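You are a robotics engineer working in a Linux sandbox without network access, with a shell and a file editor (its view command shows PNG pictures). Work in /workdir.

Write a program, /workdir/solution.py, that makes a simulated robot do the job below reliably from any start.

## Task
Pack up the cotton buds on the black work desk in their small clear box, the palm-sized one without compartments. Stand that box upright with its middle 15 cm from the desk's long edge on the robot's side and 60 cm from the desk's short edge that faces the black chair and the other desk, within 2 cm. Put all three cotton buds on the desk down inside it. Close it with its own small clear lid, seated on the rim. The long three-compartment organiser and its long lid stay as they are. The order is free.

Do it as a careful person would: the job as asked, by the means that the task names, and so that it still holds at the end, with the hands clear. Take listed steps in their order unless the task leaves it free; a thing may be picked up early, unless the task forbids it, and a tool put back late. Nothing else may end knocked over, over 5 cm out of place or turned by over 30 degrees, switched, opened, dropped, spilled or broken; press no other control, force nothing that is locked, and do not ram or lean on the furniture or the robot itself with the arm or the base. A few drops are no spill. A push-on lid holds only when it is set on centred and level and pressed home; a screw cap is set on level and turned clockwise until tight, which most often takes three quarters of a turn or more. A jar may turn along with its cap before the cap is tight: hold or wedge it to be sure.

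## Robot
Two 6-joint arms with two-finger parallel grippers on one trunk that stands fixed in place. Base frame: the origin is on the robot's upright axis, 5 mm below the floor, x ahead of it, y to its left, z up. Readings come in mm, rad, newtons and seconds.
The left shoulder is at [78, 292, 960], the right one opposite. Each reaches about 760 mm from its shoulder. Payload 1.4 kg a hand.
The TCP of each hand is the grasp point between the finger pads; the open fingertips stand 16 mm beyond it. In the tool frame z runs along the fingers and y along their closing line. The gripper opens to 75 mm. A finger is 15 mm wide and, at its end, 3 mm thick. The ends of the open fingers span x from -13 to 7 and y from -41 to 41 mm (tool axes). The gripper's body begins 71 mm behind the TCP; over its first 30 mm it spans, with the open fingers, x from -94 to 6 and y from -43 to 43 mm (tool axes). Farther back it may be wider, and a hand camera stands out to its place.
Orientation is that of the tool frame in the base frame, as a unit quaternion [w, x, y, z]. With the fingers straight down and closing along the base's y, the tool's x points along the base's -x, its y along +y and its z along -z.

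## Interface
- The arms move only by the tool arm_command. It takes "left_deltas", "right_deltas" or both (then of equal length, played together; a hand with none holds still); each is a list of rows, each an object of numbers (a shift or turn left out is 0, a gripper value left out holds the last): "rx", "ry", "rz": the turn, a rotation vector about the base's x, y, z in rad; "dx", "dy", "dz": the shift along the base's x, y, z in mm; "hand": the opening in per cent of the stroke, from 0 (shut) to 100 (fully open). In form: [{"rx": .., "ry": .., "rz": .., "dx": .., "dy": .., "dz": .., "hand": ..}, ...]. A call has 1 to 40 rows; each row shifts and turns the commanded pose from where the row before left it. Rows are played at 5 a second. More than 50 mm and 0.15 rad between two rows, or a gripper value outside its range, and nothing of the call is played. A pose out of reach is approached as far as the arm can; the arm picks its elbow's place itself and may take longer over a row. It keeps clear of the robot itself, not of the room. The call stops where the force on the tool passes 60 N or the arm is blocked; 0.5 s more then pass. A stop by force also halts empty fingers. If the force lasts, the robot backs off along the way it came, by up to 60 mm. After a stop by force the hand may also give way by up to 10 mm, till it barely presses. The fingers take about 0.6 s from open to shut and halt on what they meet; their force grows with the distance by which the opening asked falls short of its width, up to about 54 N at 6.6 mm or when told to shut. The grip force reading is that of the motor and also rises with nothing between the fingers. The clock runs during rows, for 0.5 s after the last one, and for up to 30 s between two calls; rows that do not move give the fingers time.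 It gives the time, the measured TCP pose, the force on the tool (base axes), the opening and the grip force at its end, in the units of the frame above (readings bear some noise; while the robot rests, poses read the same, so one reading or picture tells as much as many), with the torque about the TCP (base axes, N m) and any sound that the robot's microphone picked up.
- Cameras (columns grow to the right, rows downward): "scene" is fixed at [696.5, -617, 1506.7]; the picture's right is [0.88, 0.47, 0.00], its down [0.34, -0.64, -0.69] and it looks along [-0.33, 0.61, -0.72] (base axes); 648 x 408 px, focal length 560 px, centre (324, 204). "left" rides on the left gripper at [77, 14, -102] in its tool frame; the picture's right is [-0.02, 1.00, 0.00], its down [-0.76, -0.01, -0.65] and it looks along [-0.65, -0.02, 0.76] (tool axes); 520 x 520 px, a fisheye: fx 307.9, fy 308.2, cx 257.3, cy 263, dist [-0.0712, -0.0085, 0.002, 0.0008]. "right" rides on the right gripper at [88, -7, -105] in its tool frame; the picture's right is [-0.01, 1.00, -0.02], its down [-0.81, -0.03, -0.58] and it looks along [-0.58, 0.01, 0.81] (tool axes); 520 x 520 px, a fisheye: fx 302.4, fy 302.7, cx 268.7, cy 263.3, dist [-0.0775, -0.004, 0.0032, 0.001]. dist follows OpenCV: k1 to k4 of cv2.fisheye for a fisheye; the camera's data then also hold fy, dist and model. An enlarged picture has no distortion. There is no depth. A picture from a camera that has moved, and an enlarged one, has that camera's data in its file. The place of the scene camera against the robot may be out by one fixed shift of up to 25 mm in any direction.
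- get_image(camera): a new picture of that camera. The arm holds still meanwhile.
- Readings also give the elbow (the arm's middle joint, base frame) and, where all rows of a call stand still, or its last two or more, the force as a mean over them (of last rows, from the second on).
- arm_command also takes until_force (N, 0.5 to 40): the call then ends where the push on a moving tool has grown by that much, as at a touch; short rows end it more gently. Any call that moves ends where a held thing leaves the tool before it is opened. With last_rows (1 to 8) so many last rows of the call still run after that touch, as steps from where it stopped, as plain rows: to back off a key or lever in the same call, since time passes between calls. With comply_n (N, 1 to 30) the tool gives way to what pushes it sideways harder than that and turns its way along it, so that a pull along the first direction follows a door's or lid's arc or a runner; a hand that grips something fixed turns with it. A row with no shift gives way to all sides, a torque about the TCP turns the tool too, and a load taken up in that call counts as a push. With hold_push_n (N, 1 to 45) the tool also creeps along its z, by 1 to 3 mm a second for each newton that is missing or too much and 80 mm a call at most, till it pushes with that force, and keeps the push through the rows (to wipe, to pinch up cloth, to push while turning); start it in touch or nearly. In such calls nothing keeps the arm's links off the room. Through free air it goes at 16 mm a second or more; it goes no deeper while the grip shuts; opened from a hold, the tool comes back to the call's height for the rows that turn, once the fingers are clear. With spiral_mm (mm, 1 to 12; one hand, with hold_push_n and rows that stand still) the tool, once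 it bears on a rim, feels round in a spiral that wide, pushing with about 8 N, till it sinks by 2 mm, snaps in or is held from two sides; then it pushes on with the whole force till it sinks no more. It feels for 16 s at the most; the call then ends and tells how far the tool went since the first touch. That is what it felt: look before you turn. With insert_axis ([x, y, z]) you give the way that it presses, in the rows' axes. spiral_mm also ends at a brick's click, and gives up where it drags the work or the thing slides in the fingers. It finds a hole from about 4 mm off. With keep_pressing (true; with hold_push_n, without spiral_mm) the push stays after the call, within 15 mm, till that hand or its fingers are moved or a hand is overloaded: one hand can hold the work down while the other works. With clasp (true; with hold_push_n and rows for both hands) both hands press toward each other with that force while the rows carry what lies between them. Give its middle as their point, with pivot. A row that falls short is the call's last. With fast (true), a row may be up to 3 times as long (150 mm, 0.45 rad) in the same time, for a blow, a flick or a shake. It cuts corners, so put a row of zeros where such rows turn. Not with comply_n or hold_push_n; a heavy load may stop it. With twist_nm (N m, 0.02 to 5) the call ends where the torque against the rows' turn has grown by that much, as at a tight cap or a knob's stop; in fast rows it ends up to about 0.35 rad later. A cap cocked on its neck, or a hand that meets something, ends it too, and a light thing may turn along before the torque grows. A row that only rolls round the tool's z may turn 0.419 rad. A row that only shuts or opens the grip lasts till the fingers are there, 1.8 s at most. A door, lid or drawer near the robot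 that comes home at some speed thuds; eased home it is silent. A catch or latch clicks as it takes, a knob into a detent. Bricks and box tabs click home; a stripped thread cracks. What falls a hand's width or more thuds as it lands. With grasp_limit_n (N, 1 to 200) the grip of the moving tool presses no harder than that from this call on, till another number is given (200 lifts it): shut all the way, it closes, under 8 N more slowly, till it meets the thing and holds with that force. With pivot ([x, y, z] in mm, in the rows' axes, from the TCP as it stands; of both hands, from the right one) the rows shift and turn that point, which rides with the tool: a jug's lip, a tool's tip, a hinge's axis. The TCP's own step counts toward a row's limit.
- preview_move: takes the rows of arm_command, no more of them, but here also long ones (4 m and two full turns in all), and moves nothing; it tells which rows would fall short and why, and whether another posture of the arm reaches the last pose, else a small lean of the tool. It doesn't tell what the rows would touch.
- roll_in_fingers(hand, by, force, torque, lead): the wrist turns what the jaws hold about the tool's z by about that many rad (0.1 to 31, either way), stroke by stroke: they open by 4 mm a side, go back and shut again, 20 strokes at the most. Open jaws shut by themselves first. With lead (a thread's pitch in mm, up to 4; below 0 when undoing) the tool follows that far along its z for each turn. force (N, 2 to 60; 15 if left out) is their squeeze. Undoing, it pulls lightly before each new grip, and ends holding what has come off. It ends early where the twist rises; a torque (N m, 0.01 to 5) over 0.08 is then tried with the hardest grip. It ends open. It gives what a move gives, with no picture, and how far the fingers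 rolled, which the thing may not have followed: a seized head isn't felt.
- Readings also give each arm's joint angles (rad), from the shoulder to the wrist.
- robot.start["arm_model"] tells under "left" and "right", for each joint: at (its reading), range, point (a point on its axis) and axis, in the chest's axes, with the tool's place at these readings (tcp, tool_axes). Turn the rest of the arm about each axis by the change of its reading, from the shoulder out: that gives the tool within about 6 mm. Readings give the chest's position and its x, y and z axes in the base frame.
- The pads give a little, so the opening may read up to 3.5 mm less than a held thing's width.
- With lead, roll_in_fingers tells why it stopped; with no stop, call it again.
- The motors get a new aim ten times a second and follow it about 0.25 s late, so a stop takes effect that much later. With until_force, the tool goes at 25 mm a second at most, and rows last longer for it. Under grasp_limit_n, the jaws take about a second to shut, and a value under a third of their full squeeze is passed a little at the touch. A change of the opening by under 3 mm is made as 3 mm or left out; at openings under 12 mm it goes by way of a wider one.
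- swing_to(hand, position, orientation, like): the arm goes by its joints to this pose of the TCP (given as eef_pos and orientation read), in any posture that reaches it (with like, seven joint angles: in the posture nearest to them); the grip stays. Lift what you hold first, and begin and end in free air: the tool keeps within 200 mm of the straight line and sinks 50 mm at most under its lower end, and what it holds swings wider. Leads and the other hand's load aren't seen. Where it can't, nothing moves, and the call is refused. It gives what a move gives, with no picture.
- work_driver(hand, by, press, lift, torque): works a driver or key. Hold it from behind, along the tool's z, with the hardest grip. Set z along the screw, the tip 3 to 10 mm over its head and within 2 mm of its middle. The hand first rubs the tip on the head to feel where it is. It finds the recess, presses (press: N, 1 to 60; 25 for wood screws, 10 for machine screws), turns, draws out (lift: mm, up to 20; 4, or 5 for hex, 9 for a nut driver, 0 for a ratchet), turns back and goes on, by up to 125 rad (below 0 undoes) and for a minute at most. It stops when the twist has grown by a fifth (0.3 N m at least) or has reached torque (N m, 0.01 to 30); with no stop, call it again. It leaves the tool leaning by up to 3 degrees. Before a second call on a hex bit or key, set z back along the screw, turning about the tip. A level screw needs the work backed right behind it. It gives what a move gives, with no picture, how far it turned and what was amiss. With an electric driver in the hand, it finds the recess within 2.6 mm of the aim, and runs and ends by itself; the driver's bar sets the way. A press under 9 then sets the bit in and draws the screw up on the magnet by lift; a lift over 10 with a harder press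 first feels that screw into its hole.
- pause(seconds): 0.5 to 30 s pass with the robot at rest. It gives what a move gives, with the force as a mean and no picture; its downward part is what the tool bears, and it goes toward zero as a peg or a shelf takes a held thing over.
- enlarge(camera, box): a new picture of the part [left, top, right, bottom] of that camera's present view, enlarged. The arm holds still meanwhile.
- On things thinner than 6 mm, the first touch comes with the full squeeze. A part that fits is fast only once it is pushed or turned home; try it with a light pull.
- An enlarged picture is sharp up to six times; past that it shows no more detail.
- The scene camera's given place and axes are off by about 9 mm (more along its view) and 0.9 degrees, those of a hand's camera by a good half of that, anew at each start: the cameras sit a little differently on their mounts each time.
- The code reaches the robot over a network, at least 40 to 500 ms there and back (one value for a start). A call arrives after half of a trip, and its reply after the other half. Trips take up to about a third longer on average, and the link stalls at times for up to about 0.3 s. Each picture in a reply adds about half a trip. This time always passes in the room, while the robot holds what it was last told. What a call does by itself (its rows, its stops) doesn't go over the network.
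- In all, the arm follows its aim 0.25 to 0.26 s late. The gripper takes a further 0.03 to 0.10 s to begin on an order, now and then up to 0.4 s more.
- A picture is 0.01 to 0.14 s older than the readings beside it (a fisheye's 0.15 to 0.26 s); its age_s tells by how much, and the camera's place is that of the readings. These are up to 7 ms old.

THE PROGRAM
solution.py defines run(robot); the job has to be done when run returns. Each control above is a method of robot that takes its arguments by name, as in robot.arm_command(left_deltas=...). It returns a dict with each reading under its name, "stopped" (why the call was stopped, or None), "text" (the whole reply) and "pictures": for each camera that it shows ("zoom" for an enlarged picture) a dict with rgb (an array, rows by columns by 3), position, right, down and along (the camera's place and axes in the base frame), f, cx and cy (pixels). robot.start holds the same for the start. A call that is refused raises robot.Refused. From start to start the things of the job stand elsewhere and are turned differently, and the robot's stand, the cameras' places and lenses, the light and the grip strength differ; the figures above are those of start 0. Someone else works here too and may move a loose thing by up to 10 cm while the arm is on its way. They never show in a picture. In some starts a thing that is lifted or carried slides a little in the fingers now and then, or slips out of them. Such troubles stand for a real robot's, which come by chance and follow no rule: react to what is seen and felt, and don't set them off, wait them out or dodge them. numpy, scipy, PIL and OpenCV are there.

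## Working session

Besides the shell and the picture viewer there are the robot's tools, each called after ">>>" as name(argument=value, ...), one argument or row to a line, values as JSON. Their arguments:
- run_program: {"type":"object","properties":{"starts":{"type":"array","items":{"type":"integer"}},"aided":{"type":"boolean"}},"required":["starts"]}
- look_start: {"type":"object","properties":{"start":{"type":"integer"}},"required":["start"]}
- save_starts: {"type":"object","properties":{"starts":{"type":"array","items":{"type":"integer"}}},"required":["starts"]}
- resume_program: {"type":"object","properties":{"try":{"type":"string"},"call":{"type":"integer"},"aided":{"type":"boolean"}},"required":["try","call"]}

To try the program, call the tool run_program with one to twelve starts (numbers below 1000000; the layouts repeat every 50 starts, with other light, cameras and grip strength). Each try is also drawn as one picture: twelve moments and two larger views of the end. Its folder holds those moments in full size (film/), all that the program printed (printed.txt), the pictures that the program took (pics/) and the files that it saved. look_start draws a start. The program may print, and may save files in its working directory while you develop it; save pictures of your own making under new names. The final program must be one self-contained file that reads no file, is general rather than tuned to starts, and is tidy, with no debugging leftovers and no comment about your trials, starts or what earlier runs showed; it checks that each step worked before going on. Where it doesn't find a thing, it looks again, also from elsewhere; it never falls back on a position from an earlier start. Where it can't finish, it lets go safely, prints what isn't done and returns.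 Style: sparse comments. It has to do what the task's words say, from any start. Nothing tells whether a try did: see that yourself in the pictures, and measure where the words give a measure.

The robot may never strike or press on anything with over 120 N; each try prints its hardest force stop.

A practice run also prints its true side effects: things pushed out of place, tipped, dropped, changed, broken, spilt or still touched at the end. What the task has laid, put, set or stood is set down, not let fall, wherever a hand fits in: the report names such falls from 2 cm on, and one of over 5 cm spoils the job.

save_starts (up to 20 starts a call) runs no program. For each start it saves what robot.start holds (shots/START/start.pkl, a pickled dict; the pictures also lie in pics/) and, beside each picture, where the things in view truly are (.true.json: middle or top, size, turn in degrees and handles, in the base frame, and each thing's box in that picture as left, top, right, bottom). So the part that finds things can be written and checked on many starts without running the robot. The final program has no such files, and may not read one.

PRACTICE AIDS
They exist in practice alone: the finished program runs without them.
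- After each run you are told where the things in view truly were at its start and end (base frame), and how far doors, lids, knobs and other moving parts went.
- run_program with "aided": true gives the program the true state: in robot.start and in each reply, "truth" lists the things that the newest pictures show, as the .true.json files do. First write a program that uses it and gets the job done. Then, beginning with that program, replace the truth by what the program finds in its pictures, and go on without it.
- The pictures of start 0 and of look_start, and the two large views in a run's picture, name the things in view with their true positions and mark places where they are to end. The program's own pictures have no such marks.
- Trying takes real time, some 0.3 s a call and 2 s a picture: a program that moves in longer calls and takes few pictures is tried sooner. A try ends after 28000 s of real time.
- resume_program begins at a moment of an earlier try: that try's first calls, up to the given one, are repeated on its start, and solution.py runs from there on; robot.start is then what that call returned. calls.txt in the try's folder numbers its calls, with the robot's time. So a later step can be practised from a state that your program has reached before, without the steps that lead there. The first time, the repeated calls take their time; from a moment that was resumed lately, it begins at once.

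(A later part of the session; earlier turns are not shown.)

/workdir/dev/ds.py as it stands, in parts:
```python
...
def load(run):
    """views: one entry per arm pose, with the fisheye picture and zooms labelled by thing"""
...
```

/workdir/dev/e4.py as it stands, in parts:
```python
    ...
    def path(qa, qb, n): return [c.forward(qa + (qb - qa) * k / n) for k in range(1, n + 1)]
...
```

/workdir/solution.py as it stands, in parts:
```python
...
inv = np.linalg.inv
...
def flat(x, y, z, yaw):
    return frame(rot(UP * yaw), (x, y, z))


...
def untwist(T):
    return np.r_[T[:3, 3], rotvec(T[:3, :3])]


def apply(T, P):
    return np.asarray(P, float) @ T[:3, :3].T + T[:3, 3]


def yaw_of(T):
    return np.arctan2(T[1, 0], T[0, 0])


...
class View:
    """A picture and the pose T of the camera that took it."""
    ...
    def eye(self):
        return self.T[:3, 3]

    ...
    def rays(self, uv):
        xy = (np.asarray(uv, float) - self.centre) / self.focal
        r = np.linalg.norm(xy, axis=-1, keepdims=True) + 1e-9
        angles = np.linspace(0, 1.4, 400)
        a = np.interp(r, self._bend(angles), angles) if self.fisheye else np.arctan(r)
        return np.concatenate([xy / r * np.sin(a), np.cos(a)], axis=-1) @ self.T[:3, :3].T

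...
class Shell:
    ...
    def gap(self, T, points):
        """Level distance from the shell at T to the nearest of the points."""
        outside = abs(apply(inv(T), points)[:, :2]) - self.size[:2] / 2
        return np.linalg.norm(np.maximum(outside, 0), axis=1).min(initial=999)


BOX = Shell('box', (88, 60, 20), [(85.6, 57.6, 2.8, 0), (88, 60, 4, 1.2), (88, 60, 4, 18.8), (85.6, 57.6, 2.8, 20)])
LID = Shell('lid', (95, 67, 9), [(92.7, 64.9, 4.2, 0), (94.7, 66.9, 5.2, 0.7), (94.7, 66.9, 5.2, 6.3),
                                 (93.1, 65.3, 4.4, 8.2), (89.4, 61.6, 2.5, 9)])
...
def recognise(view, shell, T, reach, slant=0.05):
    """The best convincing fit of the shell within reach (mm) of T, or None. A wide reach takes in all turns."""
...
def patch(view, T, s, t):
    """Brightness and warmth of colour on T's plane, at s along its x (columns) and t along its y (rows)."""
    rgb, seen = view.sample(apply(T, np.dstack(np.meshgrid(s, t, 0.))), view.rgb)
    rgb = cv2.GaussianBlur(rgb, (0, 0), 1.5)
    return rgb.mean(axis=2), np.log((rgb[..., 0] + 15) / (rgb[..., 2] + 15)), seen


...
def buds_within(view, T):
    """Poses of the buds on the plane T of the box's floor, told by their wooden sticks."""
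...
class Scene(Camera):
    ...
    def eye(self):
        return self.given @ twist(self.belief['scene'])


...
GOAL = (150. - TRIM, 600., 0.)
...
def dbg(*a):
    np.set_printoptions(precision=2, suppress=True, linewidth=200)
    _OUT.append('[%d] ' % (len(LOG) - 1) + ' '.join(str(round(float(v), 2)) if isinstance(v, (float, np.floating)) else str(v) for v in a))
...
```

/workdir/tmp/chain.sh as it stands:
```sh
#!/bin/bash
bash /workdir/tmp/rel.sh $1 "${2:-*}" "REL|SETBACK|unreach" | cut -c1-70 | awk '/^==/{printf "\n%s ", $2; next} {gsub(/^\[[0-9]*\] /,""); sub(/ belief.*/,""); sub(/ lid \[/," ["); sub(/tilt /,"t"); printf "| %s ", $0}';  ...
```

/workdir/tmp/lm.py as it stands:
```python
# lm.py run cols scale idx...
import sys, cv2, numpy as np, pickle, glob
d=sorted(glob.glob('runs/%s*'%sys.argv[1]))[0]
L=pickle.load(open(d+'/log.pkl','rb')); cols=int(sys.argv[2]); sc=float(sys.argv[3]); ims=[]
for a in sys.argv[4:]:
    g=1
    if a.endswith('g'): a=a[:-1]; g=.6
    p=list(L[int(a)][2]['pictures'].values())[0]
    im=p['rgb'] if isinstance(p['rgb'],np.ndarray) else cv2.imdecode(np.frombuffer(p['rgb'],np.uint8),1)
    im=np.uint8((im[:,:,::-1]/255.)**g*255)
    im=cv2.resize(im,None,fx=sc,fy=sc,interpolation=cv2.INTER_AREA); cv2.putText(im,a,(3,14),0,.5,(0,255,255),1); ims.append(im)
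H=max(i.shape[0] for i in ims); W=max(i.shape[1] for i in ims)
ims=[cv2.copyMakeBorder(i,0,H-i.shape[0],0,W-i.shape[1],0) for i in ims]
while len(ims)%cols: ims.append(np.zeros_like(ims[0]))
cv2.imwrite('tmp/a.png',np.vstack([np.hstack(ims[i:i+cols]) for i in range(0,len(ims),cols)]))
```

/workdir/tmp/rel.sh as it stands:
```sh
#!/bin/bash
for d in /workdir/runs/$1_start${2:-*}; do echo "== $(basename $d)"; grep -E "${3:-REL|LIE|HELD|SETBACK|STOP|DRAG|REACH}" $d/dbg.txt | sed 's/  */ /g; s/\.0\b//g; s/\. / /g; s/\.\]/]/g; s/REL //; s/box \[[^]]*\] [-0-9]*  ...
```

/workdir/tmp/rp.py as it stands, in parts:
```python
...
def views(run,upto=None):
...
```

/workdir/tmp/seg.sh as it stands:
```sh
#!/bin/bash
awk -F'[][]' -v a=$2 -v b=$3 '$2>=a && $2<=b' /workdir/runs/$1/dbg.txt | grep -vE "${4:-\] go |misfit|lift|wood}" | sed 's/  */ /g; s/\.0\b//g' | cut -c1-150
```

>>> run_program(
  starts=[201,202,203,204,205,206,207,208,210,212,213,214],
  aided=true,
)

```text
start 201: the program ran to its end; ended at 844 s after 310 calls; force stops 0; side effects: none; picture: runs/065_start201/film.png
truly, at the start (base frame, mm): cotton bud box middle [401.0, -124.0, 768.0], turned -3.0 degrees; work desk top [652.0, 47.0, 758.0], turned -91.0 degrees; cotton bud middle [428.0, 196.0, 760.0], turned -139.0 degrees; cotton bud middle [357.0, -3.0, 760.0], turned 64.0 degrees; cotton bud middle [586.0, 70.0, 760.0], turned 91.0 degrees; cotton bud box lid middle [582.0, -150.0, 763.0], turned 29.0 degrees; nail sticker sheet middle [658.0, -317.0, 759.0], its own corners [[635.0, -363.0, 758.0], [696.0, -352.0, 758.0], [681.0, -271.0, 758.0], [620.0, -283.0, 758.0]], 100% lying open; practice tile middle [559.0, 397.0, 763.0], turned -18.0 degrees
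truly, at the end (base frame, mm): cotton bud box middle [446.0, 39.0, 768.0], turned -9.0 degrees; work desk top [652.0, 47.0, 758.0], turned -91.0 degrees; cotton bud middle [441.0, 16.0, 764.0], turned 169.0 degrees; cotton bud middle [531.0, -142.0, 760.0], turned -168.0 degrees; cotton bud middle [514.0, 36.0, 772.0], turned -9.0 degrees; cotton bud box lid middle [446.0, 39.0, 778.0], turned -10.0 degrees; practice tile middle [559.0, 397.0, 763.0], turned -18.0 degrees; sixty second key middle [616.0, 502.0, 848.0], slid to -0.0 (shut 0.0, open 2.0); thirty second key middle [617.0, 586.0, 848.0], slid to -0.0 (shut 0.0, open 2.0); nail lamp middle [651.0, 544.0, 803.0], turned -91.0 degrees
truly, parts that move: sixty second key slides from 0 (shut) to 2 (open) mm: -0 at the start, -0 to -0 on the way, -0 at the end; thirty second key slides from 0 (shut) to 2 (open) mm: -0 at the start, -0 to -0 on the way, -0 at the end
VERDICT goal [ 4. -2.] buds 1 lid [ 0.  0. 10.] 0 setbacks 3 sets 1 presses 1

start 202: the program ran to its end; ended at 698 s after 254 calls; force stops 0; side effects: none; picture: runs/065_start202/film.png
truly, at the start (base frame, mm): cotton bud box middle [471.0, -126.0, 762.0], turned -2.0 degrees; work desk top [710.0, -6.0, 752.0], turned -92.0 degrees; cotton bud middle [387.0, 225.0, 754.0], turned -58.0 degrees; cotton bud middle [397.0, 28.0, 754.0], turned 155.0 degrees; cotton bud middle [637.0, 214.0, 754.0], turned -149.0 degrees; cotton bud box lid middle [674.0, -108.0, 757.0], turned -126.0 degrees; practice tile middle [656.0, 317.0, 757.0], turned 23.0 degrees
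truly, at the end (base frame, mm): cotton bud box middle [503.0, -5.0, 762.0], turned -3.0 degrees; work desk top [710.0, -6.0, 752.0], turned -92.0 degrees; cotton bud middle [499.0, -18.0, 758.0], turned -3.0 degrees; cotton bud middle [500.0, 8.0, 758.0], turned 178.0 degrees; cotton bud middle [500.0, -6.0, 758.0], turned 176.0 degrees; cotton bud box lid middle [504.0, -5.0, 772.0], turned 177.0 degrees; sixty second key middle [688.0, 450.0, 842.0], slid to -0.0 (shut 0.0, open 2.0); thirty second key middle [692.0, 534.0, 842.0], slid to -0.0 (shut 0.0, open 2.0)
truly, parts that move: sixty second key slides from 0 (shut) to 2 (open) mm: -0 at the start, -0 to -0 on the way, -0 at the end; thirty second key slides from 0 (shut) to 2 (open) mm: -0 at the start, -0 to -0 on the way, -0 at the end
VERDICT goal [3. 4.] buds 3 lid [ 1.  0. 10.] 0 setbacks 0 sets 1 presses 1

start 203: the program ran to its end; ended at 622 s after 248 calls; force stops 0; side effects: none; picture: runs/065_start203/film.png
truly, at the start (base frame, mm): cotton bud box middle [480.0, -187.0, 764.0], turned 9.0 degrees; work desk top [681.0, 106.0, 754.0], turned -84.0 degrees; cotton bud middle [376.0, 126.0, 756.0], turned 128.0 degrees; cotton bud middle [468.0, -70.0, 756.0], turned 62.0 degrees; cotton bud middle [546.0, 321.0, 756.0], turned -77.0 degrees; cotton bud box lid middle [659.0, -92.0, 758.0], turned 73.0 degrees
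truly, at the end (base frame, mm): cotton bud box middle [477.0, 80.0, 764.0], turned -3.0 degrees; work desk top [681.0, 106.0, 754.0], turned -84.0 degrees; cotton bud middle [471.0, 56.0, 760.0], turned 177.0 degrees; cotton bud middle [473.0, 87.0, 760.0], turned -2.0 degrees; cotton bud middle [472.0, 76.0, 760.0], turned -2.0 degrees; cotton bud box lid middle [477.0, 80.0, 773.0], turned -3.0 degrees; sixty second key middle [597.0, 555.0, 844.0], slid to -0.0 (shut 0.0, open 2.0); practice tile middle [574.0, 434.0, 759.0], turned 4.0 degrees; thirty second key middle [588.0, 638.0, 844.0], slid to -0.0 (shut 0.0, open 2.0); nail lamp middle [626.0, 600.0, 798.0], turned -84.0 degrees
truly, parts that move: sixty second key slides from 0 (shut) to 2 (open) mm: -0 at the start, -0 to -0 on the way, -0 at the end; thirty second key slides from 0 (shut) to 2 (open) mm: -0 at the start, -0 to -0 on the way, -0 at the end
VERDICT goal [4. 6.] buds 3 lid [0. 0. 9.] 0 setbacks 0 sets 1 presses 1

start 204: the program ran to its end; ended at 578 s after 244 calls; force stops 0; side effects: none; picture: runs/065_start204/film.png
truly, at the start (base frame, mm): cotton bud box middle [416.0, -318.0, 758.0], turned -1.0 degrees; work desk top [682.0, 13.0, 748.0], turned -94.0 degrees; cotton bud middle [376.0, 94.0, 750.0], turned 142.0 degrees; cotton bud middle [397.0, -155.0, 750.0], turned -81.0 degrees; cotton bud middle [591.0, 96.0, 750.0], turned 161.0 degrees; cotton bud box lid middle [589.0, -108.0, 752.0], turned 150.0 degrees; nail sticker sheet middle [668.0, -352.0, 748.0], its own corners [[643.0, -396.0, 748.0], [704.0, -388.0, 748.0], [694.0, -307.0, 748.0], [632.0, -315.0, 748.0]], 100% lying open
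truly, at the end (base frame, mm): cotton bud box middle [474.0, 20.0, 758.0], turned -10.0 degrees; work desk top [682.0, 13.0, 748.0], turned -94.0 degrees; cotton bud middle [465.0, -3.0, 754.0], turned 170.0 degrees; cotton bud middle [471.0, 28.0, 754.0], turned 170.0 degrees; cotton bud middle [469.0, 15.0, 754.0], turned 171.0 degrees; cotton bud box lid middle [474.0, 20.0, 767.0], turned 170.0 degrees; sixty second key middle [671.0, 469.0, 838.0], slid to -0.0 (shut 0.0, open 2.0); thirty second key middle [676.0, 553.0, 838.0], slid to -0.0 (shut 0.0, open 2.0); practice tile middle [638.0, 315.0, 753.0], turned -51.0 degrees
truly, parts that move: sixty second key slides from 0 (shut) to 2 (open) mm: -0 at the start, -0 to -0 on the way, -0 at the end; thirty second key slides from 0 (shut) to 2 (open) mm: -0 at the start, -0 to -0 on the way, -0 at the end
VERDICT goal [2. 2.] buds 3 lid [0. 0. 9.] 0 setbacks 0 sets 1 presses 1

start 205: the program ran to its end; ended at 748 s after 280 calls; force stops 0; side effects: none; picture: runs/065_start205/film.png
truly, at the start (base frame, mm): cotton bud box middle [387.0, -257.0, 765.0], turned -1.0 degrees; work desk top [664.0, 75.0, 755.0], turned -85.0 degrees; cotton bud middle [527.0, 183.0, 757.0], turned -90.0 degrees; cotton bud middle [400.0, -117.0, 757.0], turned -134.0 degrees; cotton bud middle [407.0, 248.0, 757.0], turned -117.0 degrees; cotton bud box lid middle [603.0, -135.0, 760.0], turned 61.0 degrees; nail sticker sheet middle [704.0, -288.0, 756.0], its own corners [[685.0, -336.0, 755.0], [745.0, -319.0, 755.0], [723.0, -240.0, 755.0], [663.0, -257.0, 755.0]], 100% lying open
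truly, at the end (base frame, mm): cotton bud box middle [458.0, 45.0, 765.0], turned 10.0 degrees; work desk top [664.0, 75.0, 755.0], turned -85.0 degrees; cotton bud middle [456.0, 33.0, 761.0], turned 6.0 degrees; cotton bud middle [455.0, 49.0, 761.0], turned -172.0 degrees; cotton bud middle [459.0, 20.0, 761.0], turned -170.0 degrees; cotton bud box lid middle [458.0, 45.0, 775.0], turned 10.0 degrees; sixty second key middle [586.0, 524.0, 845.0], slid to -0.0 (shut 0.0, open 2.0); thirty second key middle [579.0, 608.0, 845.0], slid to -0.0 (shut 0.0, open 2.0); nail lamp middle [616.0, 569.0, 800.0], turned -85.0 degrees; practice tile middle [615.0, 407.0, 760.0], turned -12.0 degrees
truly, parts that move: sixty second key slides from 0 (shut) to 2 (open) mm: -0 at the start, -0 to -0 on the way, -0 at the end; thirty second key slides from 0 (shut) to 2 (open) mm: -0 at the start, -0 to -0 on the way, -0 at the end
VERDICT goal [ 2. -2.] buds 3 lid [ 0.  0. 10.] 0 setbacks 1 sets 0 presses 1

start 206: the program ran to its end; ended at 596 s after 257 calls; force stops 0; side effects: none; picture: runs/065_start206/film.png
truly, at the start (base frame, mm): cotton bud box middle [380.0, -306.0, 752.0], turned -7.0 degrees; work desk top [655.0, -34.0, 742.0], turned -96.0 degrees; cotton bud middle [448.0, 74.0, 744.0], turned 108.0 degrees; cotton bud middle [338.0, -112.0, 744.0], turned -31.0 degrees; cotton bud middle [540.0, 10.0, 744.0], turned -68.0 degrees; cotton bud box lid middle [478.0, -186.0, 747.0], turned -66.0 degrees; nail sticker sheet middle [625.0, -398.0, 743.0], its own corners [[598.0, -441.0, 742.0], [660.0, -436.0, 742.0], [653.0, -354.0, 742.0], [591.0, -359.0, 742.0]], 100% lying open
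truly, at the end (base frame, mm): cotton bud box middle [446.0, -27.0, 752.0], turned -6.0 degrees; work desk top [655.0, -34.0, 742.0], turned -96.0 degrees; cotton bud middle [439.0, -50.0, 748.0], turned 174.0 degrees; cotton bud middle [442.0, -22.0, 748.0], turned -7.0 degrees; cotton bud middle [441.0, -34.0, 748.0], turned -7.0 degrees; cotton bud box lid middle [446.0, -27.0, 762.0], turned -6.0 degrees; sixty second key middle [663.0, 422.0, 832.0], slid to -0.0 (shut 0.0, open 2.0); thirty second key middle [672.0, 506.0, 832.0], slid to -0.0 (shut 0.0, open 2.0); nail sticker sheet middle [625.0, -398.0, 743.0], its own corners [[598.0, -441.0, 742.0], [660.0, -436.0, 742.0], [653.0, -354.0, 742.0], [591.0, -359.0, 742.0]], 100% lying open
truly, parts that move: sixty second key slides from 0 (shut) to 2 (open) mm: -0 at the start, -0 to -0 on the way, -0 at the end; thirty second key slides from 0 (shut) to 2 (open) mm: -0 at the start, -0 to -0 on the way, -0 at the end
VERDICT goal [ 1. -5.] buds 3 lid [ 0.  0. 10.] 0 setbacks 0 sets 1 presses 1

start 207: the program ran to its end; ended at 600 s after 231 calls; force stops 0; side effects: none; picture: runs/065_start207/film.png
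truly, at the start (base frame, mm): cotton bud box middle [370.0, -222.0, 759.0], turned -8.0 degrees; work desk top [670.0, -20.0, 749.0], turned -93.0 degrees; cotton bud middle [486.0, 151.0, 751.0], turned 148.0 degrees; cotton bud middle [394.0, -155.0, 751.0], turned 0.0 degrees; cotton bud middle [455.0, 208.0, 751.0], turned -4.0 degrees; cotton bud box lid middle [519.0, -185.0, 753.0], turned -82.0 degrees
truly, at the end (base frame, mm): cotton bud box middle [461.0, -23.0, 759.0], turned -3.0 degrees; work desk top [670.0, -20.0, 749.0], turned -93.0 degrees; cotton bud middle [457.0, -27.0, 755.0], turned 177.0 degrees; cotton bud middle [458.0, -17.0, 755.0], turned -4.0 degrees; cotton bud middle [456.0, -47.0, 755.0], turned -2.0 degrees; cotton bud box lid middle [462.0, -23.0, 768.0], turned 177.0 degrees; sixty second key middle [653.0, 436.0, 839.0], slid to -0.0 (shut 0.0, open 2.0); thirty second key middle [657.0, 520.0, 839.0], slid to -0.0 (shut 0.0, open 2.0); practice tile middle [616.0, 272.0, 754.0], turned -16.0 degrees; nail lamp middle [689.0, 476.0, 794.0], turned -93.0 degrees
truly, parts that move: sixty second key slides from 0 (shut) to 2 (open) mm: -0 at the start, -0 to -0 on the way, -0 at the end; thirty second key slides from 0 (shut) to 2 (open) mm: -0 at the start, -0 to -0 on the way, -0 at the end
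VERDICT goal [ 1. -4.] buds 3 lid [1. 0. 9.] 0 setbacks 0 sets 1 presses 1

start 208: the program ran to its end; ended at 992 s after 388 calls; force stops 1, the hardest at 60 N; side effects: none; picture: runs/065_start208/film.png
truly, at the start (base frame, mm): cotton bud box middle [441.0, -249.0, 758.0], turned 0.0 degrees; work desk top [706.0, 50.0, 748.0], turned -89.0 degrees; cotton bud middle [407.0, 234.0, 750.0], turned -3.0 degrees; cotton bud middle [435.0, -169.0, 750.0], turned -131.0 degrees; cotton bud middle [684.0, 153.0, 750.0], turned -81.0 degrees; cotton bud box lid middle [670.0, -28.0, 753.0], turned -104.0 degrees
truly, at the end (base frame, mm): cotton bud box middle [499.0, 39.0, 758.0], turned -9.0 degrees; work desk top [706.0, 50.0, 748.0], turned -89.0 degrees; cotton bud middle [492.0, 20.0, 754.0], turned -7.0 degrees; cotton bud middle [496.0, 45.0, 754.0], turned 173.0 degrees; cotton bud middle [495.0, 34.0, 754.0], turned -8.0 degrees; cotton bud box lid middle [500.0, 40.0, 768.0], turned 171.0 degrees; sixty second key middle [662.0, 504.0, 838.0], slid to -0.0 (shut 0.0, open 2.0); thirty second key middle [661.0, 588.0, 838.0], slid to -0.0 (shut 0.0, open 2.0)
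truly, parts that move: sixty second key slides from 0 (shut) to 2 (open) mm: -0 at the start, -0 to -0 on the way, -0 at the end; thirty second key slides from 0 (shut) to 2 (open) mm: -0 at the start, -0 to -0 on the way, -0 at the end
VERDICT goal [3. 3.] buds 3 lid [ 1.  1. 10.] 0 setbacks 5 sets 1 presses 1

start 210: the program ran to its end; ended at 600 s after 232 calls; force stops 0; side effects: none; picture: runs/065_start210/film.png
truly, at the start (base frame, mm): cotton bud box middle [434.0, -250.0, 751.0], turned -4.0 degrees; work desk top [733.0, -52.0, 741.0], turned -95.0 degrees; cotton bud middle [589.0, 37.0, 743.0], turned -33.0 degrees; cotton bud middle [493.0, -169.0, 743.0], turned -92.0 degrees; cotton bud middle [636.0, 151.0, 743.0], turned 149.0 degrees; cotton bud box lid middle [602.0, -188.0, 745.0], turned -165.0 degrees
truly, at the end (base frame, mm): cotton bud box middle [524.0, -42.0, 751.0], turned -14.0 degrees; work desk top [733.0, -52.0, 741.0], turned -95.0 degrees; cotton bud middle [517.0, -64.0, 747.0], turned -13.0 degrees; cotton bud middle [522.0, -33.0, 747.0], turned 166.0 degrees; cotton bud middle [520.0, -45.0, 747.0], turned 167.0 degrees; cotton bud box lid middle [525.0, -41.0, 760.0], turned 166.0 degrees
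truly, parts that move: thirty second key slides from 0 (shut) to 2 (open) mm: -0 at the start, -0 to -0 on the way, -0 at the end; sixty second key slides from 0 (shut) to 2 (open) mm: -0 at the start, -0 to -0 on the way, -0 at the end
VERDICT goal [1. 2.] buds 3 lid [1. 1. 9.] 0 setbacks 0 sets 1 presses 1

start 212: the program ran to its end; ended at 537 s after 217 calls; force stops 0; side effects: none; picture: runs/065_start212/film.png
truly, at the start (base frame, mm): cotton bud box middle [336.0, -239.0, 760.0], turned 3.0 degrees; work desk top [650.0, 59.0, 750.0], turned -89.0 degrees; cotton bud middle [342.0, 238.0, 752.0], turned -171.0 degrees; cotton bud middle [339.0, 61.0, 752.0], turned 43.0 degrees; cotton bud middle [421.0, 217.0, 752.0], turned 132.0 degrees; cotton bud box lid middle [538.0, -183.0, 754.0], turned -39.0 degrees; practice tile middle [556.0, 407.0, 755.0], turned -26.0 degrees; nail sticker sheet middle [667.0, -305.0, 750.0], its own corners [[645.0, -352.0, 750.0], [706.0, -339.0, 750.0], [688.0, -259.0, 750.0], [628.0, -272.0, 750.0]], 100% lying open; sixty second key middle [600.0, 513.0, 840.0], slid to -0.0 (shut 0.0, open 2.0)
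truly, at the end (base frame, mm): cotton bud box middle [443.0, 46.0, 760.0], turned -2.0 degrees; work desk top [650.0, 59.0, 750.0], turned -89.0 degrees; cotton bud middle [438.0, 31.0, 756.0], turned 180.0 degrees; cotton bud middle [440.0, 66.0, 756.0], turned -2.0 degrees; cotton bud middle [439.0, 42.0, 756.0], turned 179.0 degrees; cotton bud box lid middle [444.0, 46.0, 769.0], turned -2.0 degrees; sixty second key middle [600.0, 513.0, 840.0], slid to -0.0 (shut 0.0, open 2.0); practice tile middle [556.0, 407.0, 755.0], turned -26.0 degrees; thirty second key middle [598.0, 597.0, 840.0], slid to -0.0 (shut 0.0, open 2.0); nail lamp middle [633.0, 555.0, 795.0], turned -89.0 degrees
truly, parts that move: sixty second key slides from 0 (shut) to 2 (open) mm: -0 at the start, -0 to -0 on the way, -0 at the end; thirty second key slides from 0 (shut) to 2 (open) mm: -0 at the start, -0 to -0 on the way, -0 at the end
VERDICT goal [3. 1.] buds 3 lid [1. 0. 9.] 0 setbacks 0 sets 1 presses 1

start 213: the program ran to its end; ended at 587 s after 231 calls; force stops 0; side effects: none; picture: runs/065_start213/film.png
truly, at the start (base frame, mm): cotton bud box middle [376.0, -102.0, 759.0], turned 0.0 degrees; work desk top [660.0, 67.0, 749.0], turned -91.0 degrees; cotton bud middle [460.0, 134.0, 751.0], turned -8.0 degrees; cotton bud middle [363.0, 76.0, 751.0], turned -82.0 degrees; cotton bud middle [529.0, 320.0, 751.0], turned -154.0 degrees; cotton bud box lid middle [521.0, -116.0, 753.0], turned -32.0 degrees; practice tile middle [566.0, 402.0, 754.0], turned -25.0 degrees; nail sticker sheet middle [663.0, -298.0, 749.0], its own corners [[640.0, -344.0, 749.0], [701.0, -333.0, 749.0], [687.0, -252.0, 749.0], [626.0, -263.0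, 749.0]], 100% lying open
truly, at the end (base frame, mm): cotton bud box middle [451.0, 58.0, 759.0], turned -3.0 degrees; work desk top [660.0, 67.0, 749.0], turned -91.0 degrees; cotton bud middle [449.0, 45.0, 755.0], turned -3.0 degrees; cotton bud middle [448.0, 70.0, 755.0], turned -3.0 degrees; cotton bud middle [447.0, 56.0, 755.0], turned 178.0 degrees; cotton bud box lid middle [452.0, 58.0, 768.0], turned -3.0 degrees; practice tile middle [566.0, 402.0, 754.0], turned -25.0 degrees; sixty second key middle [626.0, 522.0, 839.0], slid to -0.0 (shut 0.0, open 2.0); thirty second key middle [627.0, 606.0, 839.0], slid to -0.0 (shut 0.0, open 2.0); nail lamp middle [661.0, 563.0, 794.0], turned -91.0 degrees
truly, parts that move: sixty second key slides from 0 (shut) to 2 (open) mm: -0 at the start, -0 to -0 on the way, -0 at the end; thirty second key slides from 0 (shut) to 2 (open) mm: -0 at the start, -0 to -0 on the way, -0 at the end
VERDICT goal [ 1. -3.] buds 3 lid [1. 0. 9.] 0 setbacks 1 sets 1 presses 1

start 214: the program ran to its end; ended at 632 s after 242 calls; force stops 0; side effects: none; picture: runs/065_start214/film.png
truly, at the start (base frame, mm): cotton bud box middle [402.0, -243.0, 768.0], turned 0.0 degrees; work desk top [736.0, 22.0, 758.0], turned -95.0 degrees; cotton bud middle [602.0, 232.0, 760.0], turned 131.0 degrees; cotton bud middle [432.0, -44.0, 760.0], turned 15.0 degrees; cotton bud middle [567.0, 172.0, 760.0], turned -10.0 degrees; cotton bud box lid middle [676.0, -177.0, 762.0], turned -117.0 degrees
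truly, at the end (base frame, mm): cotton bud box middle [530.0, 30.0, 768.0], turned -9.0 degrees; work desk top [736.0, 22.0, 758.0], turned -95.0 degrees; cotton bud middle [528.0, 35.0, 764.0], turned 169.0 degrees; cotton bud middle [524.0, 20.0, 764.0], turned -11.0 degrees; cotton bud middle [567.0, 172.0, 760.0], turned -10.0 degrees; cotton bud box lid middle [530.0, 30.0, 777.0], turned 171.0 degrees
VERDICT goal [ 4. -0.] buds 2 lid [0. 0. 9.] 0 setbacks 0 sets 1 presses 1
```

```bash
cd /workdir; bash tmp/chain.sh 065 | sed 's/| PUSHED[^|]*//g' | cut -c1-600
```

```text
065_start201 | SETBACK stopped in row 12 (right hand): the held thing left the  | SETBACK the fingers missed the lid | SETBACK the fingers missed the lid | FREE [-4 -3 14] -1 t6 [14 35] | NUDGE [-3 1 13] 0 t5 [15 31] | NUDGE [ 0 1 13] 0 t4 [15 31] | PRESSED [ 0 0 10] 0 t0 [15 24] 
065_start202 | FREE [-6 -5 14] 0 t6 [14 35] | NUDGE [-6 1 12] 0 t3 [15 29] | NUDGE [ 0 0 11] 0 t1 [15 26] | PRESSED [ 1 0 10] 0 t0 [15 24] 
065_start203 | FREE [-3 -5 14] 1 t6 [14 34] | NUDGE [-4 0 12] 0 t3 [14 29] | NUDGE [ 0 1 10] 0 t2 [15 26] | PRESSED [1 0 9] 0 t0 [15 24] 
065_start204 | FREE [-2 -2 14] 0 t6 [14 34] | NUDGE [-3 1 12] 0 t3 [14 29] | NUDGE [ 0 -1 11] 0 t2 [15 27] | PRESSED [ 0 -1 9] 0 t0 [15 24] 
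065_start205 | SETBACK stopped in row 12 (right hand): the held thing left the  | NUDGE [-6 1 12] 0 t3 [15 29] | NUDGE [ 0 0 12] 0 t3 [15 28] | PRESSED [ 0 0 10] 0 t0 [15 24] 
065_start206 | FREE [-4 -4 14] 0 t6 [14 35] | NUDGE [-4 1 12] 0 t3 [15 29] | NUDGE [ 0 0 12] 0 t2 [17 28] | PRESSED [ 1 0 10] 0 t0 [15 24] 
065_start207 | FREE [-4 -4 14] 0 t6 [14 34] | NUDGE [-3 0 12] 0 t3 [15 29] | NUDGE [ 1 0 11] 0 t1 [16 27] | PRESSED [0 0 9] 0 t0 [15 24] 
065_start208 | SETBACK the bud is not in the fingers | SETBACK the bud is not in the fingers | SETBACK a bud lay out of reach | SETBACK the bud is not in the fingers | SETBACK a bud lay out of reach | FREE [-4 -4 14] 0 t6 [14 34] | NUDGE [-4 1 12] 0 t3 [15 29] | NUDGE [ 0 1 11] 0 t2 [15 28] | PRESSED [ 0 0 10] 0 t0 [15 24] 
065_start210 | FREE [-3 -2 14] 0 t6 [14 34] | NUDGE [-4 1 12] 0 t3 [15 29] | NUDGE [ 0 0 10] 0 t1 [15 26] | PRESSED [0 0 9] 0 t0 [15 24] 
065_start212 | FREE [-3 -3 14] 0 t6 [14 34] | NUDGE [-3 0 12] 0 t3 [14 29] | NUDGE [ 1 1 11] 0 t2 [15 28] | PRESSED [0 0 9] 0 t0 [15 24] 
065_start213 | SETBACK a pose was out of reach | FREE [-4 -3 14] 0 t6 [14 34] | NUDGE [-4 0 12] 0 t3 [14 29] | NUDGE [ 0 1 11] 0 t2 [15 28] | PRESSED [1 0 9] 0 t0 [15 24] 
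065_start214 | FREE [-4 -4 14] 0 t6 [14 34] | NUDGE [-3 1 12] 0 t3 [14 29] | NUDGE [ 1 0 11] 0 t2 [15 27] | PRESSED [0 0 9] 0 t0 [15 24] 
```

```bash
cd /workdir; grep -E "PACKED|wood|PICK|budcand" runs/065_start214/dbg.txt | sed 's/  */ /g' | cut -c1-170; echo; grep -E "PACKED|PICK|SETBACK|TAKE|BRING|DRAG|TRUE|lower" runs/065_start201/dbg.txt | sed 's/  */ /g' | cut -c1-150 | tail -42; grep -E "REACH" runs/065_start213/dbg.txt
```

```text
[50] wood 1465.0 0.0 26.55
[50] PACKED [np.True_] [array([-1.25, 26.55, 0. ])]
[53] budcand 0.91 [598.5 234. ]
[54] budcand 0.74 [427.5 -42. ]
[57] PICK right 0.15 [ 0. 0. -0.]
[76] wood 1437.0 0.0 -11.85
[76] wood 1320.0 0.0 26.55
[76] PACKED [np.True_, np.True_] [array([ -1.51, -11.85, 0. ]), array([-1.55, 26.55, 0. ])]
[95] wood 1573.0 0.0 -11.55
[98] wood 1608.0 0.0 -11.55
[98] wood 1119.0 0.0 26.55
[98] PACKED [np.True_, np.True_] [array([ -1.93, -11.55, 0. ]), array([-1.03, 26.55, 0. ])]
[108] PICK left 0.45 [ 0. 0. -0.]
[125] wood 1555.0 0.0 8.55
[125] wood 1543.0 0.0 -11.55
[128] wood 1573.0 0.0 -11.55
[128] wood 1569.0 0.0 8.25
[128] wood 870.0 1.5 27.45
[128] PACKED [np.True_, np.True_, np.True_] [array([ -1.85, -11.55, -0. ]), array([ 5.95, 8.25, -0. ]), array([-1.55, 27.42, 0.03])]

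[84] BRING right left [ 398.83 -122.59] [422.47 0.35]
[89] TAKE box right 0.1 59.8 [ 1.03 1.54 18.15] [3. 0.5 5. ]
[94] TRUE bud box [425.0, 0.0, 768.0] -1.0 0 [758.0, 778.0]
[94] TRUE bud box lid [582.0, -150.0, 763.0] 29.0 0 [758.0, 767.0]
[101] PACKED [np.True_] [array([-2.02, 9.75, -0. ])]
[101] TRUE bud [428.0, 196.0, 760.0] -139.0 0 [758.0, 762.0]
[101] TRUE bud [426.0, 10.0, 764.0] -1.0 0 [762.0, 766.0]
[101] TRUE bud [586.0, 70.0, 760.0] 91.0 0 [758.0, 762.0]
[101] TRUE bud box [425.0, 0.0, 768.0] -1.0 0 [758.0, 778.0]
[112] PICK left 0.15 [ 0. 0. -0.]
[118] TRUE bud [427.0, 198.0, 783.0] -140.0 1 [781.0, 786.0]
[118] TRUE bud [426.0, 10.0, 764.0] -1.0 0 [762.0, 766.0]
[118] TRUE bud [586.0, 70.0, 760.0] 91.0 0 [758.0, 762.0]
[129] PACKED [np.True_, np.True_] [array([-0.05, 9.45, -0. ]), array([ -0.95, -10.35, -0. ])]
[129] TRUE bud [425.0, -9.0, 764.0] 179.0 0 [762.0, 766.0]
[129] TRUE bud [426.0, 11.0, 764.0] -1.0 0 [762.0, 766.0]
[129] TRUE bud [586.0, 70.0, 760.0] 91.0 0 [758.0, 762.0]
[129] TRUE bud box [426.0, 2.0, 768.0] -1.0 0 [758.0, 778.0]
[131] PICK left 0.35 [8.59 0. 0. ]
[137] TRUE bud [425.0, -9.0, 764.0] 179.0 0 [762.0, 766.0]
[137] TRUE bud [426.0, 11.0, 764.0] -1.0 0 [762.0, 766.0]
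[137] TRUE bud [591.0, 67.0, 797.0] 92.0 2 [795.0, 800.0]
[148] PACKED [np.True_, np.True_, np.True_] [array([-5.78, 11.25, 0. ]), array([ -0.65, -18.15, 0. ]), array([-0.35, -0.75, 0. ])]
[148] TRUE bud [425.0, -17.0, 764.0] 179.0 0 [762.0, 766.0]
[148] TRUE bud [426.0, 13.0, 764.0] -1.0 0 [762.0, 766.0]
[148] TRUE bud [426.0, 1.0, 764.0] 179.0 0 [762.0, 766.0]
[148] TRUE bud box [426.0, 2.0, 768.0] -1.0 0 [758.0, 778.0]
[156] BRING right right [424.14 1.38] [ 421.3 -180.93]
[164] TAKE box right 0.1 59.6 [ 1.4 -0.27 17.94] [-4.6 -3.1 1.8]
[169] TRUE bud box [425.0, -182.0, 768.0] -1.0 0 [758.0, 778.0]
[169] TRUE bud box lid [582.0, -150.0, 763.0] 29.0 0 [758.0, 767.0]
[181] TAKE lid right 0.3 66.6 [-2.22 0.14 18.11] [-4. -0.6 3.2]
[183] SETBACK stopped in row 12 (right hand): the held thing left the tool; the commanded pose is now the measured one
[223] lower 4.21
[225] TAKE lid right 0.1 14.1 [ 2.83 -3.98 15.43] [-1.8 0.4 2.3]
[227] SETBACK the fingers missed the lid
[241] TAKE lid right 0.1 52.8 [18.13 1.59 24.61] [-1.6 -0.5 15.1]
[243] SETBACK the fingers missed the lid
[252] TAKE lid right 0.1 66.6 [ 0.39 0.53 18.15] [-0.5 0.7 5.1]
[296] DRAG right 0.1 1.4 [ 453.15 -116.54] [439.82 40.27]
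[305] TRUE bud box [446.0, 39.0, 768.0] -9.0 0 [758.0, 778.0]
[305] TRUE bud box lid [446.0, 39.0, 778.0] -10.0 0 [773.0, 782.0]
[142] REACH right hand out of reach, approached as far as the arm can: row 8 (row 8: the arm can't take that pose from this posture; short by 14.0 mm and 0.0 rad)
```

```bash
cd /workdir; python3 tmp/lm.py 065_start214 3 0.8 50 76 128; cp tmp/a.png tmp/b.png; bash tmp/seg.sh 065_start201 181 252 '\] go |misfit|lift|wood|fit |moved [0-9]|tip|miss ' | cut -c1-110;  python3 - <<'EOF'
import pickle
L=pickle.load(open('/workdir/runs/065_start201/log.pkl','rb'))
last=None
for i in range(178,256):
    s=[(t['name'][7:],t['centre'],t['yaw'],t['tilt']) for t in L[i][2].get('truth',[]) if 'cotton' in t['name']]
    if s and s!=last and len(s)>3: print(i,str(s).replace('.0','')); last=s
EOF
```

```text
[181] TAKE lid right 0.3 66.6 [-2.22 0.14 18.11] [-4. -0.6 3.2]
[183] STOP stopped in row 12 (right hand): the held thing left the tool; the commanded pose is now the measure
[183] SETBACK stopped in row 12 (right hand): the held thing left the tool; the commanded pose is now the meas
[190] see right lid NOT
[192] see right lid NOT
[194] see right lid NOT
[196] see scene lid NOT
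[198] cand right lid 0.58 [ 647.5 -325. ] 90
[200] see right lid NOT
[202] see right lid NOT
[204] see right lid 0.6 [6.68 1.91] [13.33 21.18 4.21]
[206] see scene lid NOT
[206] cand right lid 0.49 [ 650. -307.5] 99
[206] cand right lid 0.49 [ 480. -242.5] 0
[206] cand right lid 0.45 [ 647.5 -290. ] 96
[208] cand right lid 0.91 [ 472.5 -240. ] 3
[210] see right lid 0.83 [-46.45 61.91] [-8.47 -1.35 -0.85]
[210] rival 0.87
[212] see right lid 0.71 [0.39 0.15] [13.17 15.13 7.09]
[214] see right lid 0.54 [-0.06 1.17] [16.28 12.48 8.04]
[216] see right lid 0.61 [ 0.16 -0.92] [ 4.02 -0.01 -2.03]
[216] rival 0.6
[216] rim -0.02
[218] see right lid 0.78 [-0.58 -0.1 ] [ 9.64 17.29 2.1 ]
[220] see right lid 0.77 [ 0.01 -0.98] [ 9.12 18.29 -0.43]
[220] LIE 22.69 9.38 [ 1.16 -17.48 54.22]
[223] lower 4.21
[225] TAKE lid right 0.1 14.1 [ 2.83 -3.98 15.43] [-1.8 0.4 2.3]
[227] SETBACK the fingers missed the lid
[229] see right lid 0.79 [-4.11 22.39] [-1.22 -0.67 -0.34]
[229] rival 0.64
[229] rim -0.04
[231] see right box 0.82 [-4.32 22.42] [ 0.05 0.02 -0.02]
[233] see right lid 0.69 [ 0.32 -0.01] [-0.57 -0.31 -0.33]
[233] rival 0.53
[233] rim -0.01
[241] TAKE lid right 0.1 52.8 [18.13 1.59 24.61] [-1.6 -0.5 15.1]
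[243] SETBACK the fingers missed the lid
[245] see right lid 0.89 [ -1.28 -10.94] [-1. -0.02 -0.37]
[245] rival 0.65
[245] rim -0.04
[247] see right box 0.87 [-4.16 15.52] [0.52 0.02 0.12]
[249] see right lid 0.81 [-0.15 0.16] [-0.34 -0.64 -0.13]
[249] rival 0.54
[249] rim 0
[252] TAKE lid right 0.1 66.6 [ 0.39 0.53 18.15] [-0.5 0.7 5.1]
178 [('bud box', [425, -182, 768], -1, 0), ('bud', [424, -200, 764], 179, 0), ('bud', [425, -171, 764], -1, 0), ('bud', [425, -183, 764], 179, 0), ('bud box lid', [582, -150, 763], 29, 0)]
182 [('bud box', [425, -182, 768], -1, 0), ('bud', [424, -200, 764], 179, 0), ('bud', [425, -171, 764], -1, 0), ('bud', [425, -183, 764], 179, 0), ('bud box lid', [583, -150, 792], 29, 1)]
183 [('bud box', [425, -182, 768], -1, 0), ('bud', [424, -200, 764], 179, 0), ('bud', [425, -171, 764], -1, 0), ('bud', [425, -183, 764], 179, 0), ('bud box lid', [474, -241, 773], 1, 18)]
223 [('bud box', [425, -182, 768], -1, 0), ('bud', [424, -200, 764], 179, 0), ('bud', [425, -171, 764], -1, 0), ('bud', [425, -183, 764], 179, 0), ('bud box lid', [474, -242, 773], 1, 18)]
225 [('bud box', [421, -161, 768], 8, 0), ('bud', [423, -183, 764], -174, 0), ('bud', [420, -154, 764], 6, 0), ('bud', [421, -165, 764], -174, 0), ('bud box lid', [470, -218, 763], 8, 0)]
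226 [('bud box', [420, -160, 768], 8, 0), ('bud', [423, -182, 764], -174, 0), ('bud', [420, -153, 764], 6, 0), ('bud', [421, -165, 764], -173, 0), ('bud box lid', [470, -217, 763], 8, 0)]
234 [('bud box', [421, -160, 768], 8, 0), ('bud', [423, -182, 764], -174, 0), ('bud', [420, -153, 764], 6, 0), ('bud', [421, -165, 764], -173, 0), ('bud box lid', [470, -217, 763], 8, 0)]
236 [('bud box', [421, -160, 768], 8, 0), ('bud', [424, -182, 764], -174, 0), ('bud', [421, -153, 764], 6, 0), ('bud', [422, -164, 764], -173, 0), ('bud box lid', [470, -217, 763], 8, 0)]
241 [('bud box', [417, -144, 768], -7, 0), ('bud', [419, -163, 764], 171, 120), ('bud', [512, -141, 760], -173, 180), ('bud', [476, -129, 773], 34, 72), ('bud box lid', [471, -217, 763], 8, 0)]
242 [('bud box', [417, -144, 768], -7, 0), ('bud', [419, -163, 764], 171, 120), ('bud', [512, -141, 760], -173, 180), ('bud', [476, -129, 773], 34, 72), ('bud box lid', [474, -226, 763], 8, 0)]
243 [('bud box', [417, -144, 768], -7, 0), ('bud', [419, -163, 764], 171, 120), ('bud', [512, -141, 760], -173, 180), ('bud', [476, -129, 773], 34, 72), ('bud box lid', [468, -228, 763], 8, 0)]
252 [('bud box', [417, -144, 768], -7, 0), ('bud', [419, -163, 764], 171, 120), ('bud', [512, -141, 760], -173, 180), ('bud', [476, -129, 773], 34, 72), ('bud box lid', [468, -227, 763], 8, 0)]
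253 [('bud box', [417, -144, 768], -7, 0), ('bud', [419, -163, 764], 171, 120), ('bud', [512, -141, 760], -173, 180), ('bud', [476, -129, 773], 34, 72), ('bud box lid', [467, -228, 788], 8, 2)]
254 [('bud box', [417, -144, 768], -7, 0), ('bud', [419, -163, 764], 171, 120), ('bud', [512, -141, 760], -173, 180), ('bud', [476, -129, 773], 34, 72), ('bud box lid', [421, -229, 791], -7, 1)]
```

View /workdir/tmp/b.png

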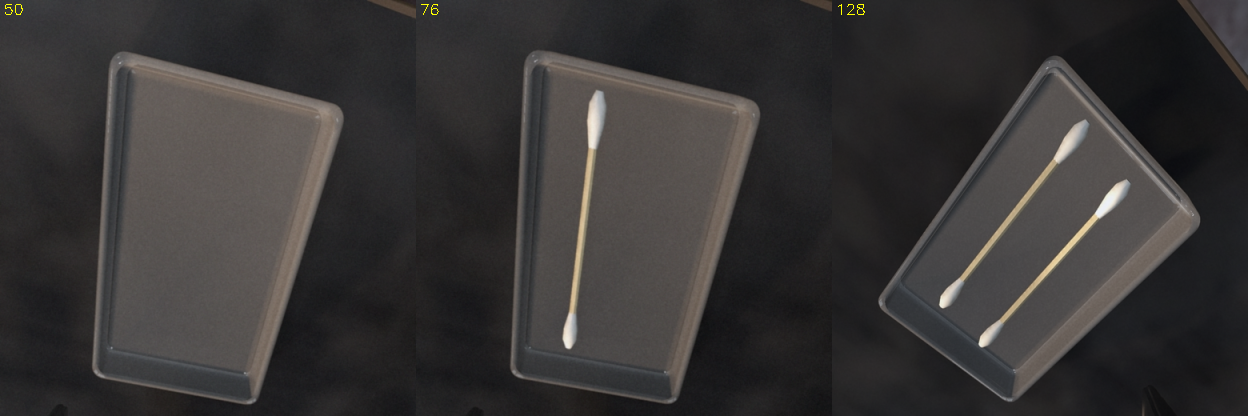

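```bash
cd /workdir; cat > tmp/mkin.py <<'EOF'
import sys,pickle,re,glob,os; sys.path.insert(0,'/workdir')
from solution import *
part=int(sys.argv[1]); os.makedirs('tmp/ins',exist_ok=True)
for n,d in enumerate(sorted(glob.glob('runs/0[3-6]*'))):
    if n%2!=part or not os.path.exists(d+'/views.pkl'): continue
    out_name='tmp/ins/'+os.path.basename(d)+'.pkl'
    if os.path.exists(out_name): continue
    txt=open(d+'/dbg.txt').read()
    idx=sorted({int(i) for i in re.findall(r'\[(\d+)\] +(?:PACKED|wood)',txt)})
    if not idx: continue
    lie=[int(i) for i in re.findall(r'\[(\d+)\] (?:GOAL)',txt)]
    L=pickle.load(open(d+'/log.pkl','rb')); V=pickle.load(open(d+'/views.pkl','rb')); out=[]
    for i in idx+lie:
        if i not in V: continue
        tr=L[i][2].get('truth',[]); B=[t for t in tr if t['name']=='cotton bud box']
        if not B: continue
        B=B[0]; T=flat(*B['centre'][:2],B['foot_top_z'][0],np.radians(B['yaw']))
        view=View(L[i][2]['pictures']['zoom'],V[i])
        c=view.rays(np.array(view.grey.shape[::-1])/2); P=view.eye+c*(T[2,3]+10-view.eye[2])/c[2]
        G=flat(*P[:2],T[2,3]+(15 if i in lie else 0),yaw_of(T))
        fit=recognise(view,LID if i in lie else BOX,G,15)
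        if fit is None: print('nofit',d,i); continue
        S=fit[0]@flat(0,0,-15 if i in lie else 0,0)
        buds=[(apply(inv(T),t['centre']),t['yaw']-B['yaw']) for t in tr if t['name']=='cotton bud' and BOX.gap(T,[t['centre']])==0]
        pic=dict(view.pic); pic['rgb']=cv2.imencode('.png',np.asarray(pic['rgb'],np.uint8))[1]
        out.append((i,i in lie,pic,view.T,S,buds))
    pickle.dump(out,open(out_name,'wb')); del L
EOF
(python3 tmp/mkin.py 0 > tmp/c1.txt 2>&1 & python3 tmp/mkin.py 1 > tmp/c2.txt 2>&1; wait); tail -3 tmp/c1.txt tmp/c2.txt; ls tmp/ins | wc -l; du -sh tmp/ins
```

```text
100
208M	tmp/instail: option used in invalid context -- 3
```

```bash
cd /workdir; cat tmp/c1.txt tmp/c2.txt | tail -5; cat > tmp/mkp.py <<'EOF'
import sys,pickle,glob,os; sys.path.insert(0,'/workdir')
from solution import *
def items():
    for f in sorted(glob.glob('/workdir/tmp/ins/*.pkl')):
        for i,closed,pic,VT,S,buds in pickle.load(open(f,'rb')):
            pic['rgb']=cv2.imdecode(pic['rgb'],1)
            yield os.path.basename(f)[:-4],i,closed,View(pic,VT),S,buds
EOF
cat > tmp/in1.py <<'EOF'
import sys; sys.path.insert(0,'/workdir/tmp')
from mkp import *
rows=[]; n=0
for name,i,closed,view,S,buds in items():
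    T=S@flat(0,0,6,0); n+=1
    found=buds_within(view,T)
    if len(found)!=len(buds): print(name,i,closed,len(found),len(buds))
    for F in found:
        p=untwist(inv(T)@F)
        true=any(abs(b[0][1]-p[1])<3.2 for b in buds)
        s,t=np.arange(-40,40,.3),np.arange(-5,5.1,.3)
        g,w,_=patch(view,F,s,t); g=np.log(g+15)
        core=abs(t)<0.7; stick=abs(s)<15
        ws=np.median(w[core][:,stick]); prof=np.median(w[:,stick],axis=1); gp=np.median(g[:,stick],axis=1)
        ridge=ws-max(prof[t<-1.5].min(),prof[t>1.5].min())
        gr=np.median(g[core][:,stick])-max(gp[t<-1.5].min(),gp[t>1.5].min())
        heads=[np.median(w[core][:,abs(s-c)<3]) for c in (-29,29)]
        rows.append((name,i,closed,true,ridge,gr,ws-max(heads),ws-min(heads),p[1]))
pickle.dump(rows,open('/workdir/tmp/rows.pkl','wb'))
print(n)
np.set_printoptions(precision=2,suppress=True,linewidth=200)
for closed in (False,True):
    for true in (True,False):
        A=np.array([r[4:8] for r in rows if r[2]==closed and r[3]==true])
        if len(A): print(closed,true,len(A)); print(np.percentile(A,(0,1,5,50,95,100),axis=0).T)
EOF
python3 tmp/in1.py
```

```text
nofit runs/052_start75 255
nofit runs/058_start115 232
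nofit runs/058_start117 324
nofit runs/062_start129 237
nofit runs/065_start205 254
035_start1 210 True 0 3
035_start10 281 True 2 3
035_start6 200 True 2 3
035_start6 212 True 0 3
036_start2 287 True 0 3
036_start4 223 True 2 3
036_start4 234 True 0 3
036_start9 228 True 1 3
037_start12 201 True 0 3
037_start12 212 True 0 3
037_start16 192 True 0 3
037_start17 222 True 2 3
037_start53 229 True 0 3
037_start53 241 True 0 3
038_start20 207 True 0 3
038_start20 218 True 0 3
038_start21 376 True 1 3
038_start21 397 True 0 3
038_start21 408 True 1 3
038_start22 228 True 0 3
038_start22 239 True 0 3
038_start22 250 True 0 3
038_start23 238 True 0 3
038_start29 201 True 0 3
038_start29 211 True 1 3
049_start21 276 True 1 3
050_start26 262 True 0 3
050_start26 272 True 0 3
050_start65 220 True 0 3
052_start101 191 True 0 3
052_start101 200 True 0 3
052_start105 231 True 1 3
052_start106 194 True 0 3
052_start107 225 True 2 3
052_start107 234 True 2 3
052_start112 192 True 0 3
052_start112 199 True 0 3
052_start114 267 True 2 3
052_start75 263 True 2 3
058_start101 263 True 0 3
058_start101 273 True 0 3
058_start109 308 True 2 3
058_start116 296 True 2 3
058_start118 222 True 0 3
058_start121 241 True 0 3
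058_start171 273 True 1 3
058_start21 234 True 1 3
058_start51 252 True 0 3
058_start51 260 True 0 3
058_start71 255 True 1 3
058_start71 265 True 1 3
062_start119 226 True 0 3
062_start119 239 True 0 3
062_start122 204 True 0 3
062_start122 217 True 0 3
062_start124 212 True 0 3
062_start124 225 True 0 3
062_start126 222 True 2 3
062_start126 230 True 0 3
062_start128 242 True 0 3
062_start129 250 True 0 3
062_start150 442 True 2 3
062_start150 454 True 2 3
062_start152 266 True 1 3
062_start152 277 True 1 3
063_start150 282 True 2 3
063_start150 296 True 2 3
064_start150 328 True 2 3
064_start150 338 True 2 3
064_start150 351 True 2 3
065_start201 308 True 0 1
065_start202 233 True 0 3
065_start204 228 True 2 3
065_start204 242 True 0 3
065_start205 268 True 0 3
065_start205 278 True 0 3
065_start206 210 True 2 3
065_start206 223 True 2 3
065_start208 374 True 0 3
065_start208 386 True 0 3
065_start210 219 True 2 3
065_start210 230 True 2 3
065_start212 204 True 2 3
065_start212 215 True 0 3
065_start214 50 False 1 0
065_start214 76 False 2 1
065_start214 98 False 2 1
065_start214 128 False 3 2
065_start214 240 True 1 2
665
False True 715
[[0.08 0.16 0.18 0.23 0.29 0.31]
 [0.02 0.09 0.21 0.48 0.68 0.82]
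 [0.02 0.04 0.14 0.18 0.23 0.27]
 [0.14 0.15 0.16 0.2  0.26 0.32]]
False False 4
[[-0.03 -0.03 -0.02  0.01  0.04  0.04]
 [-0.09 -0.09 -0.08 -0.01  0.06  0.06]
 [-0.01 -0.01 -0.01 -0.   -0.   -0.  ]
 [ 0.    0.    0.    0.    0.01  0.01]]
True True 262
[[0.06 0.08 0.08 0.1  0.11 0.13]
 [0.   0.03 0.07 0.13 0.21 0.25]
 [0.02 0.04 0.06 0.07 0.09 0.09]
 [0.05 0.06 0.06 0.07 0.1  0.14]]
True False 1
[[0.1  0.1  0.1  0.1  0.1  0.1 ]
 [0.15 0.15 0.15 0.15 0.15 0.15]
 [0.06 0.06 0.06 0.06 0.06 0.06]
 [0.07 0.07 0.07 0.07 0.07 0.07]]
```

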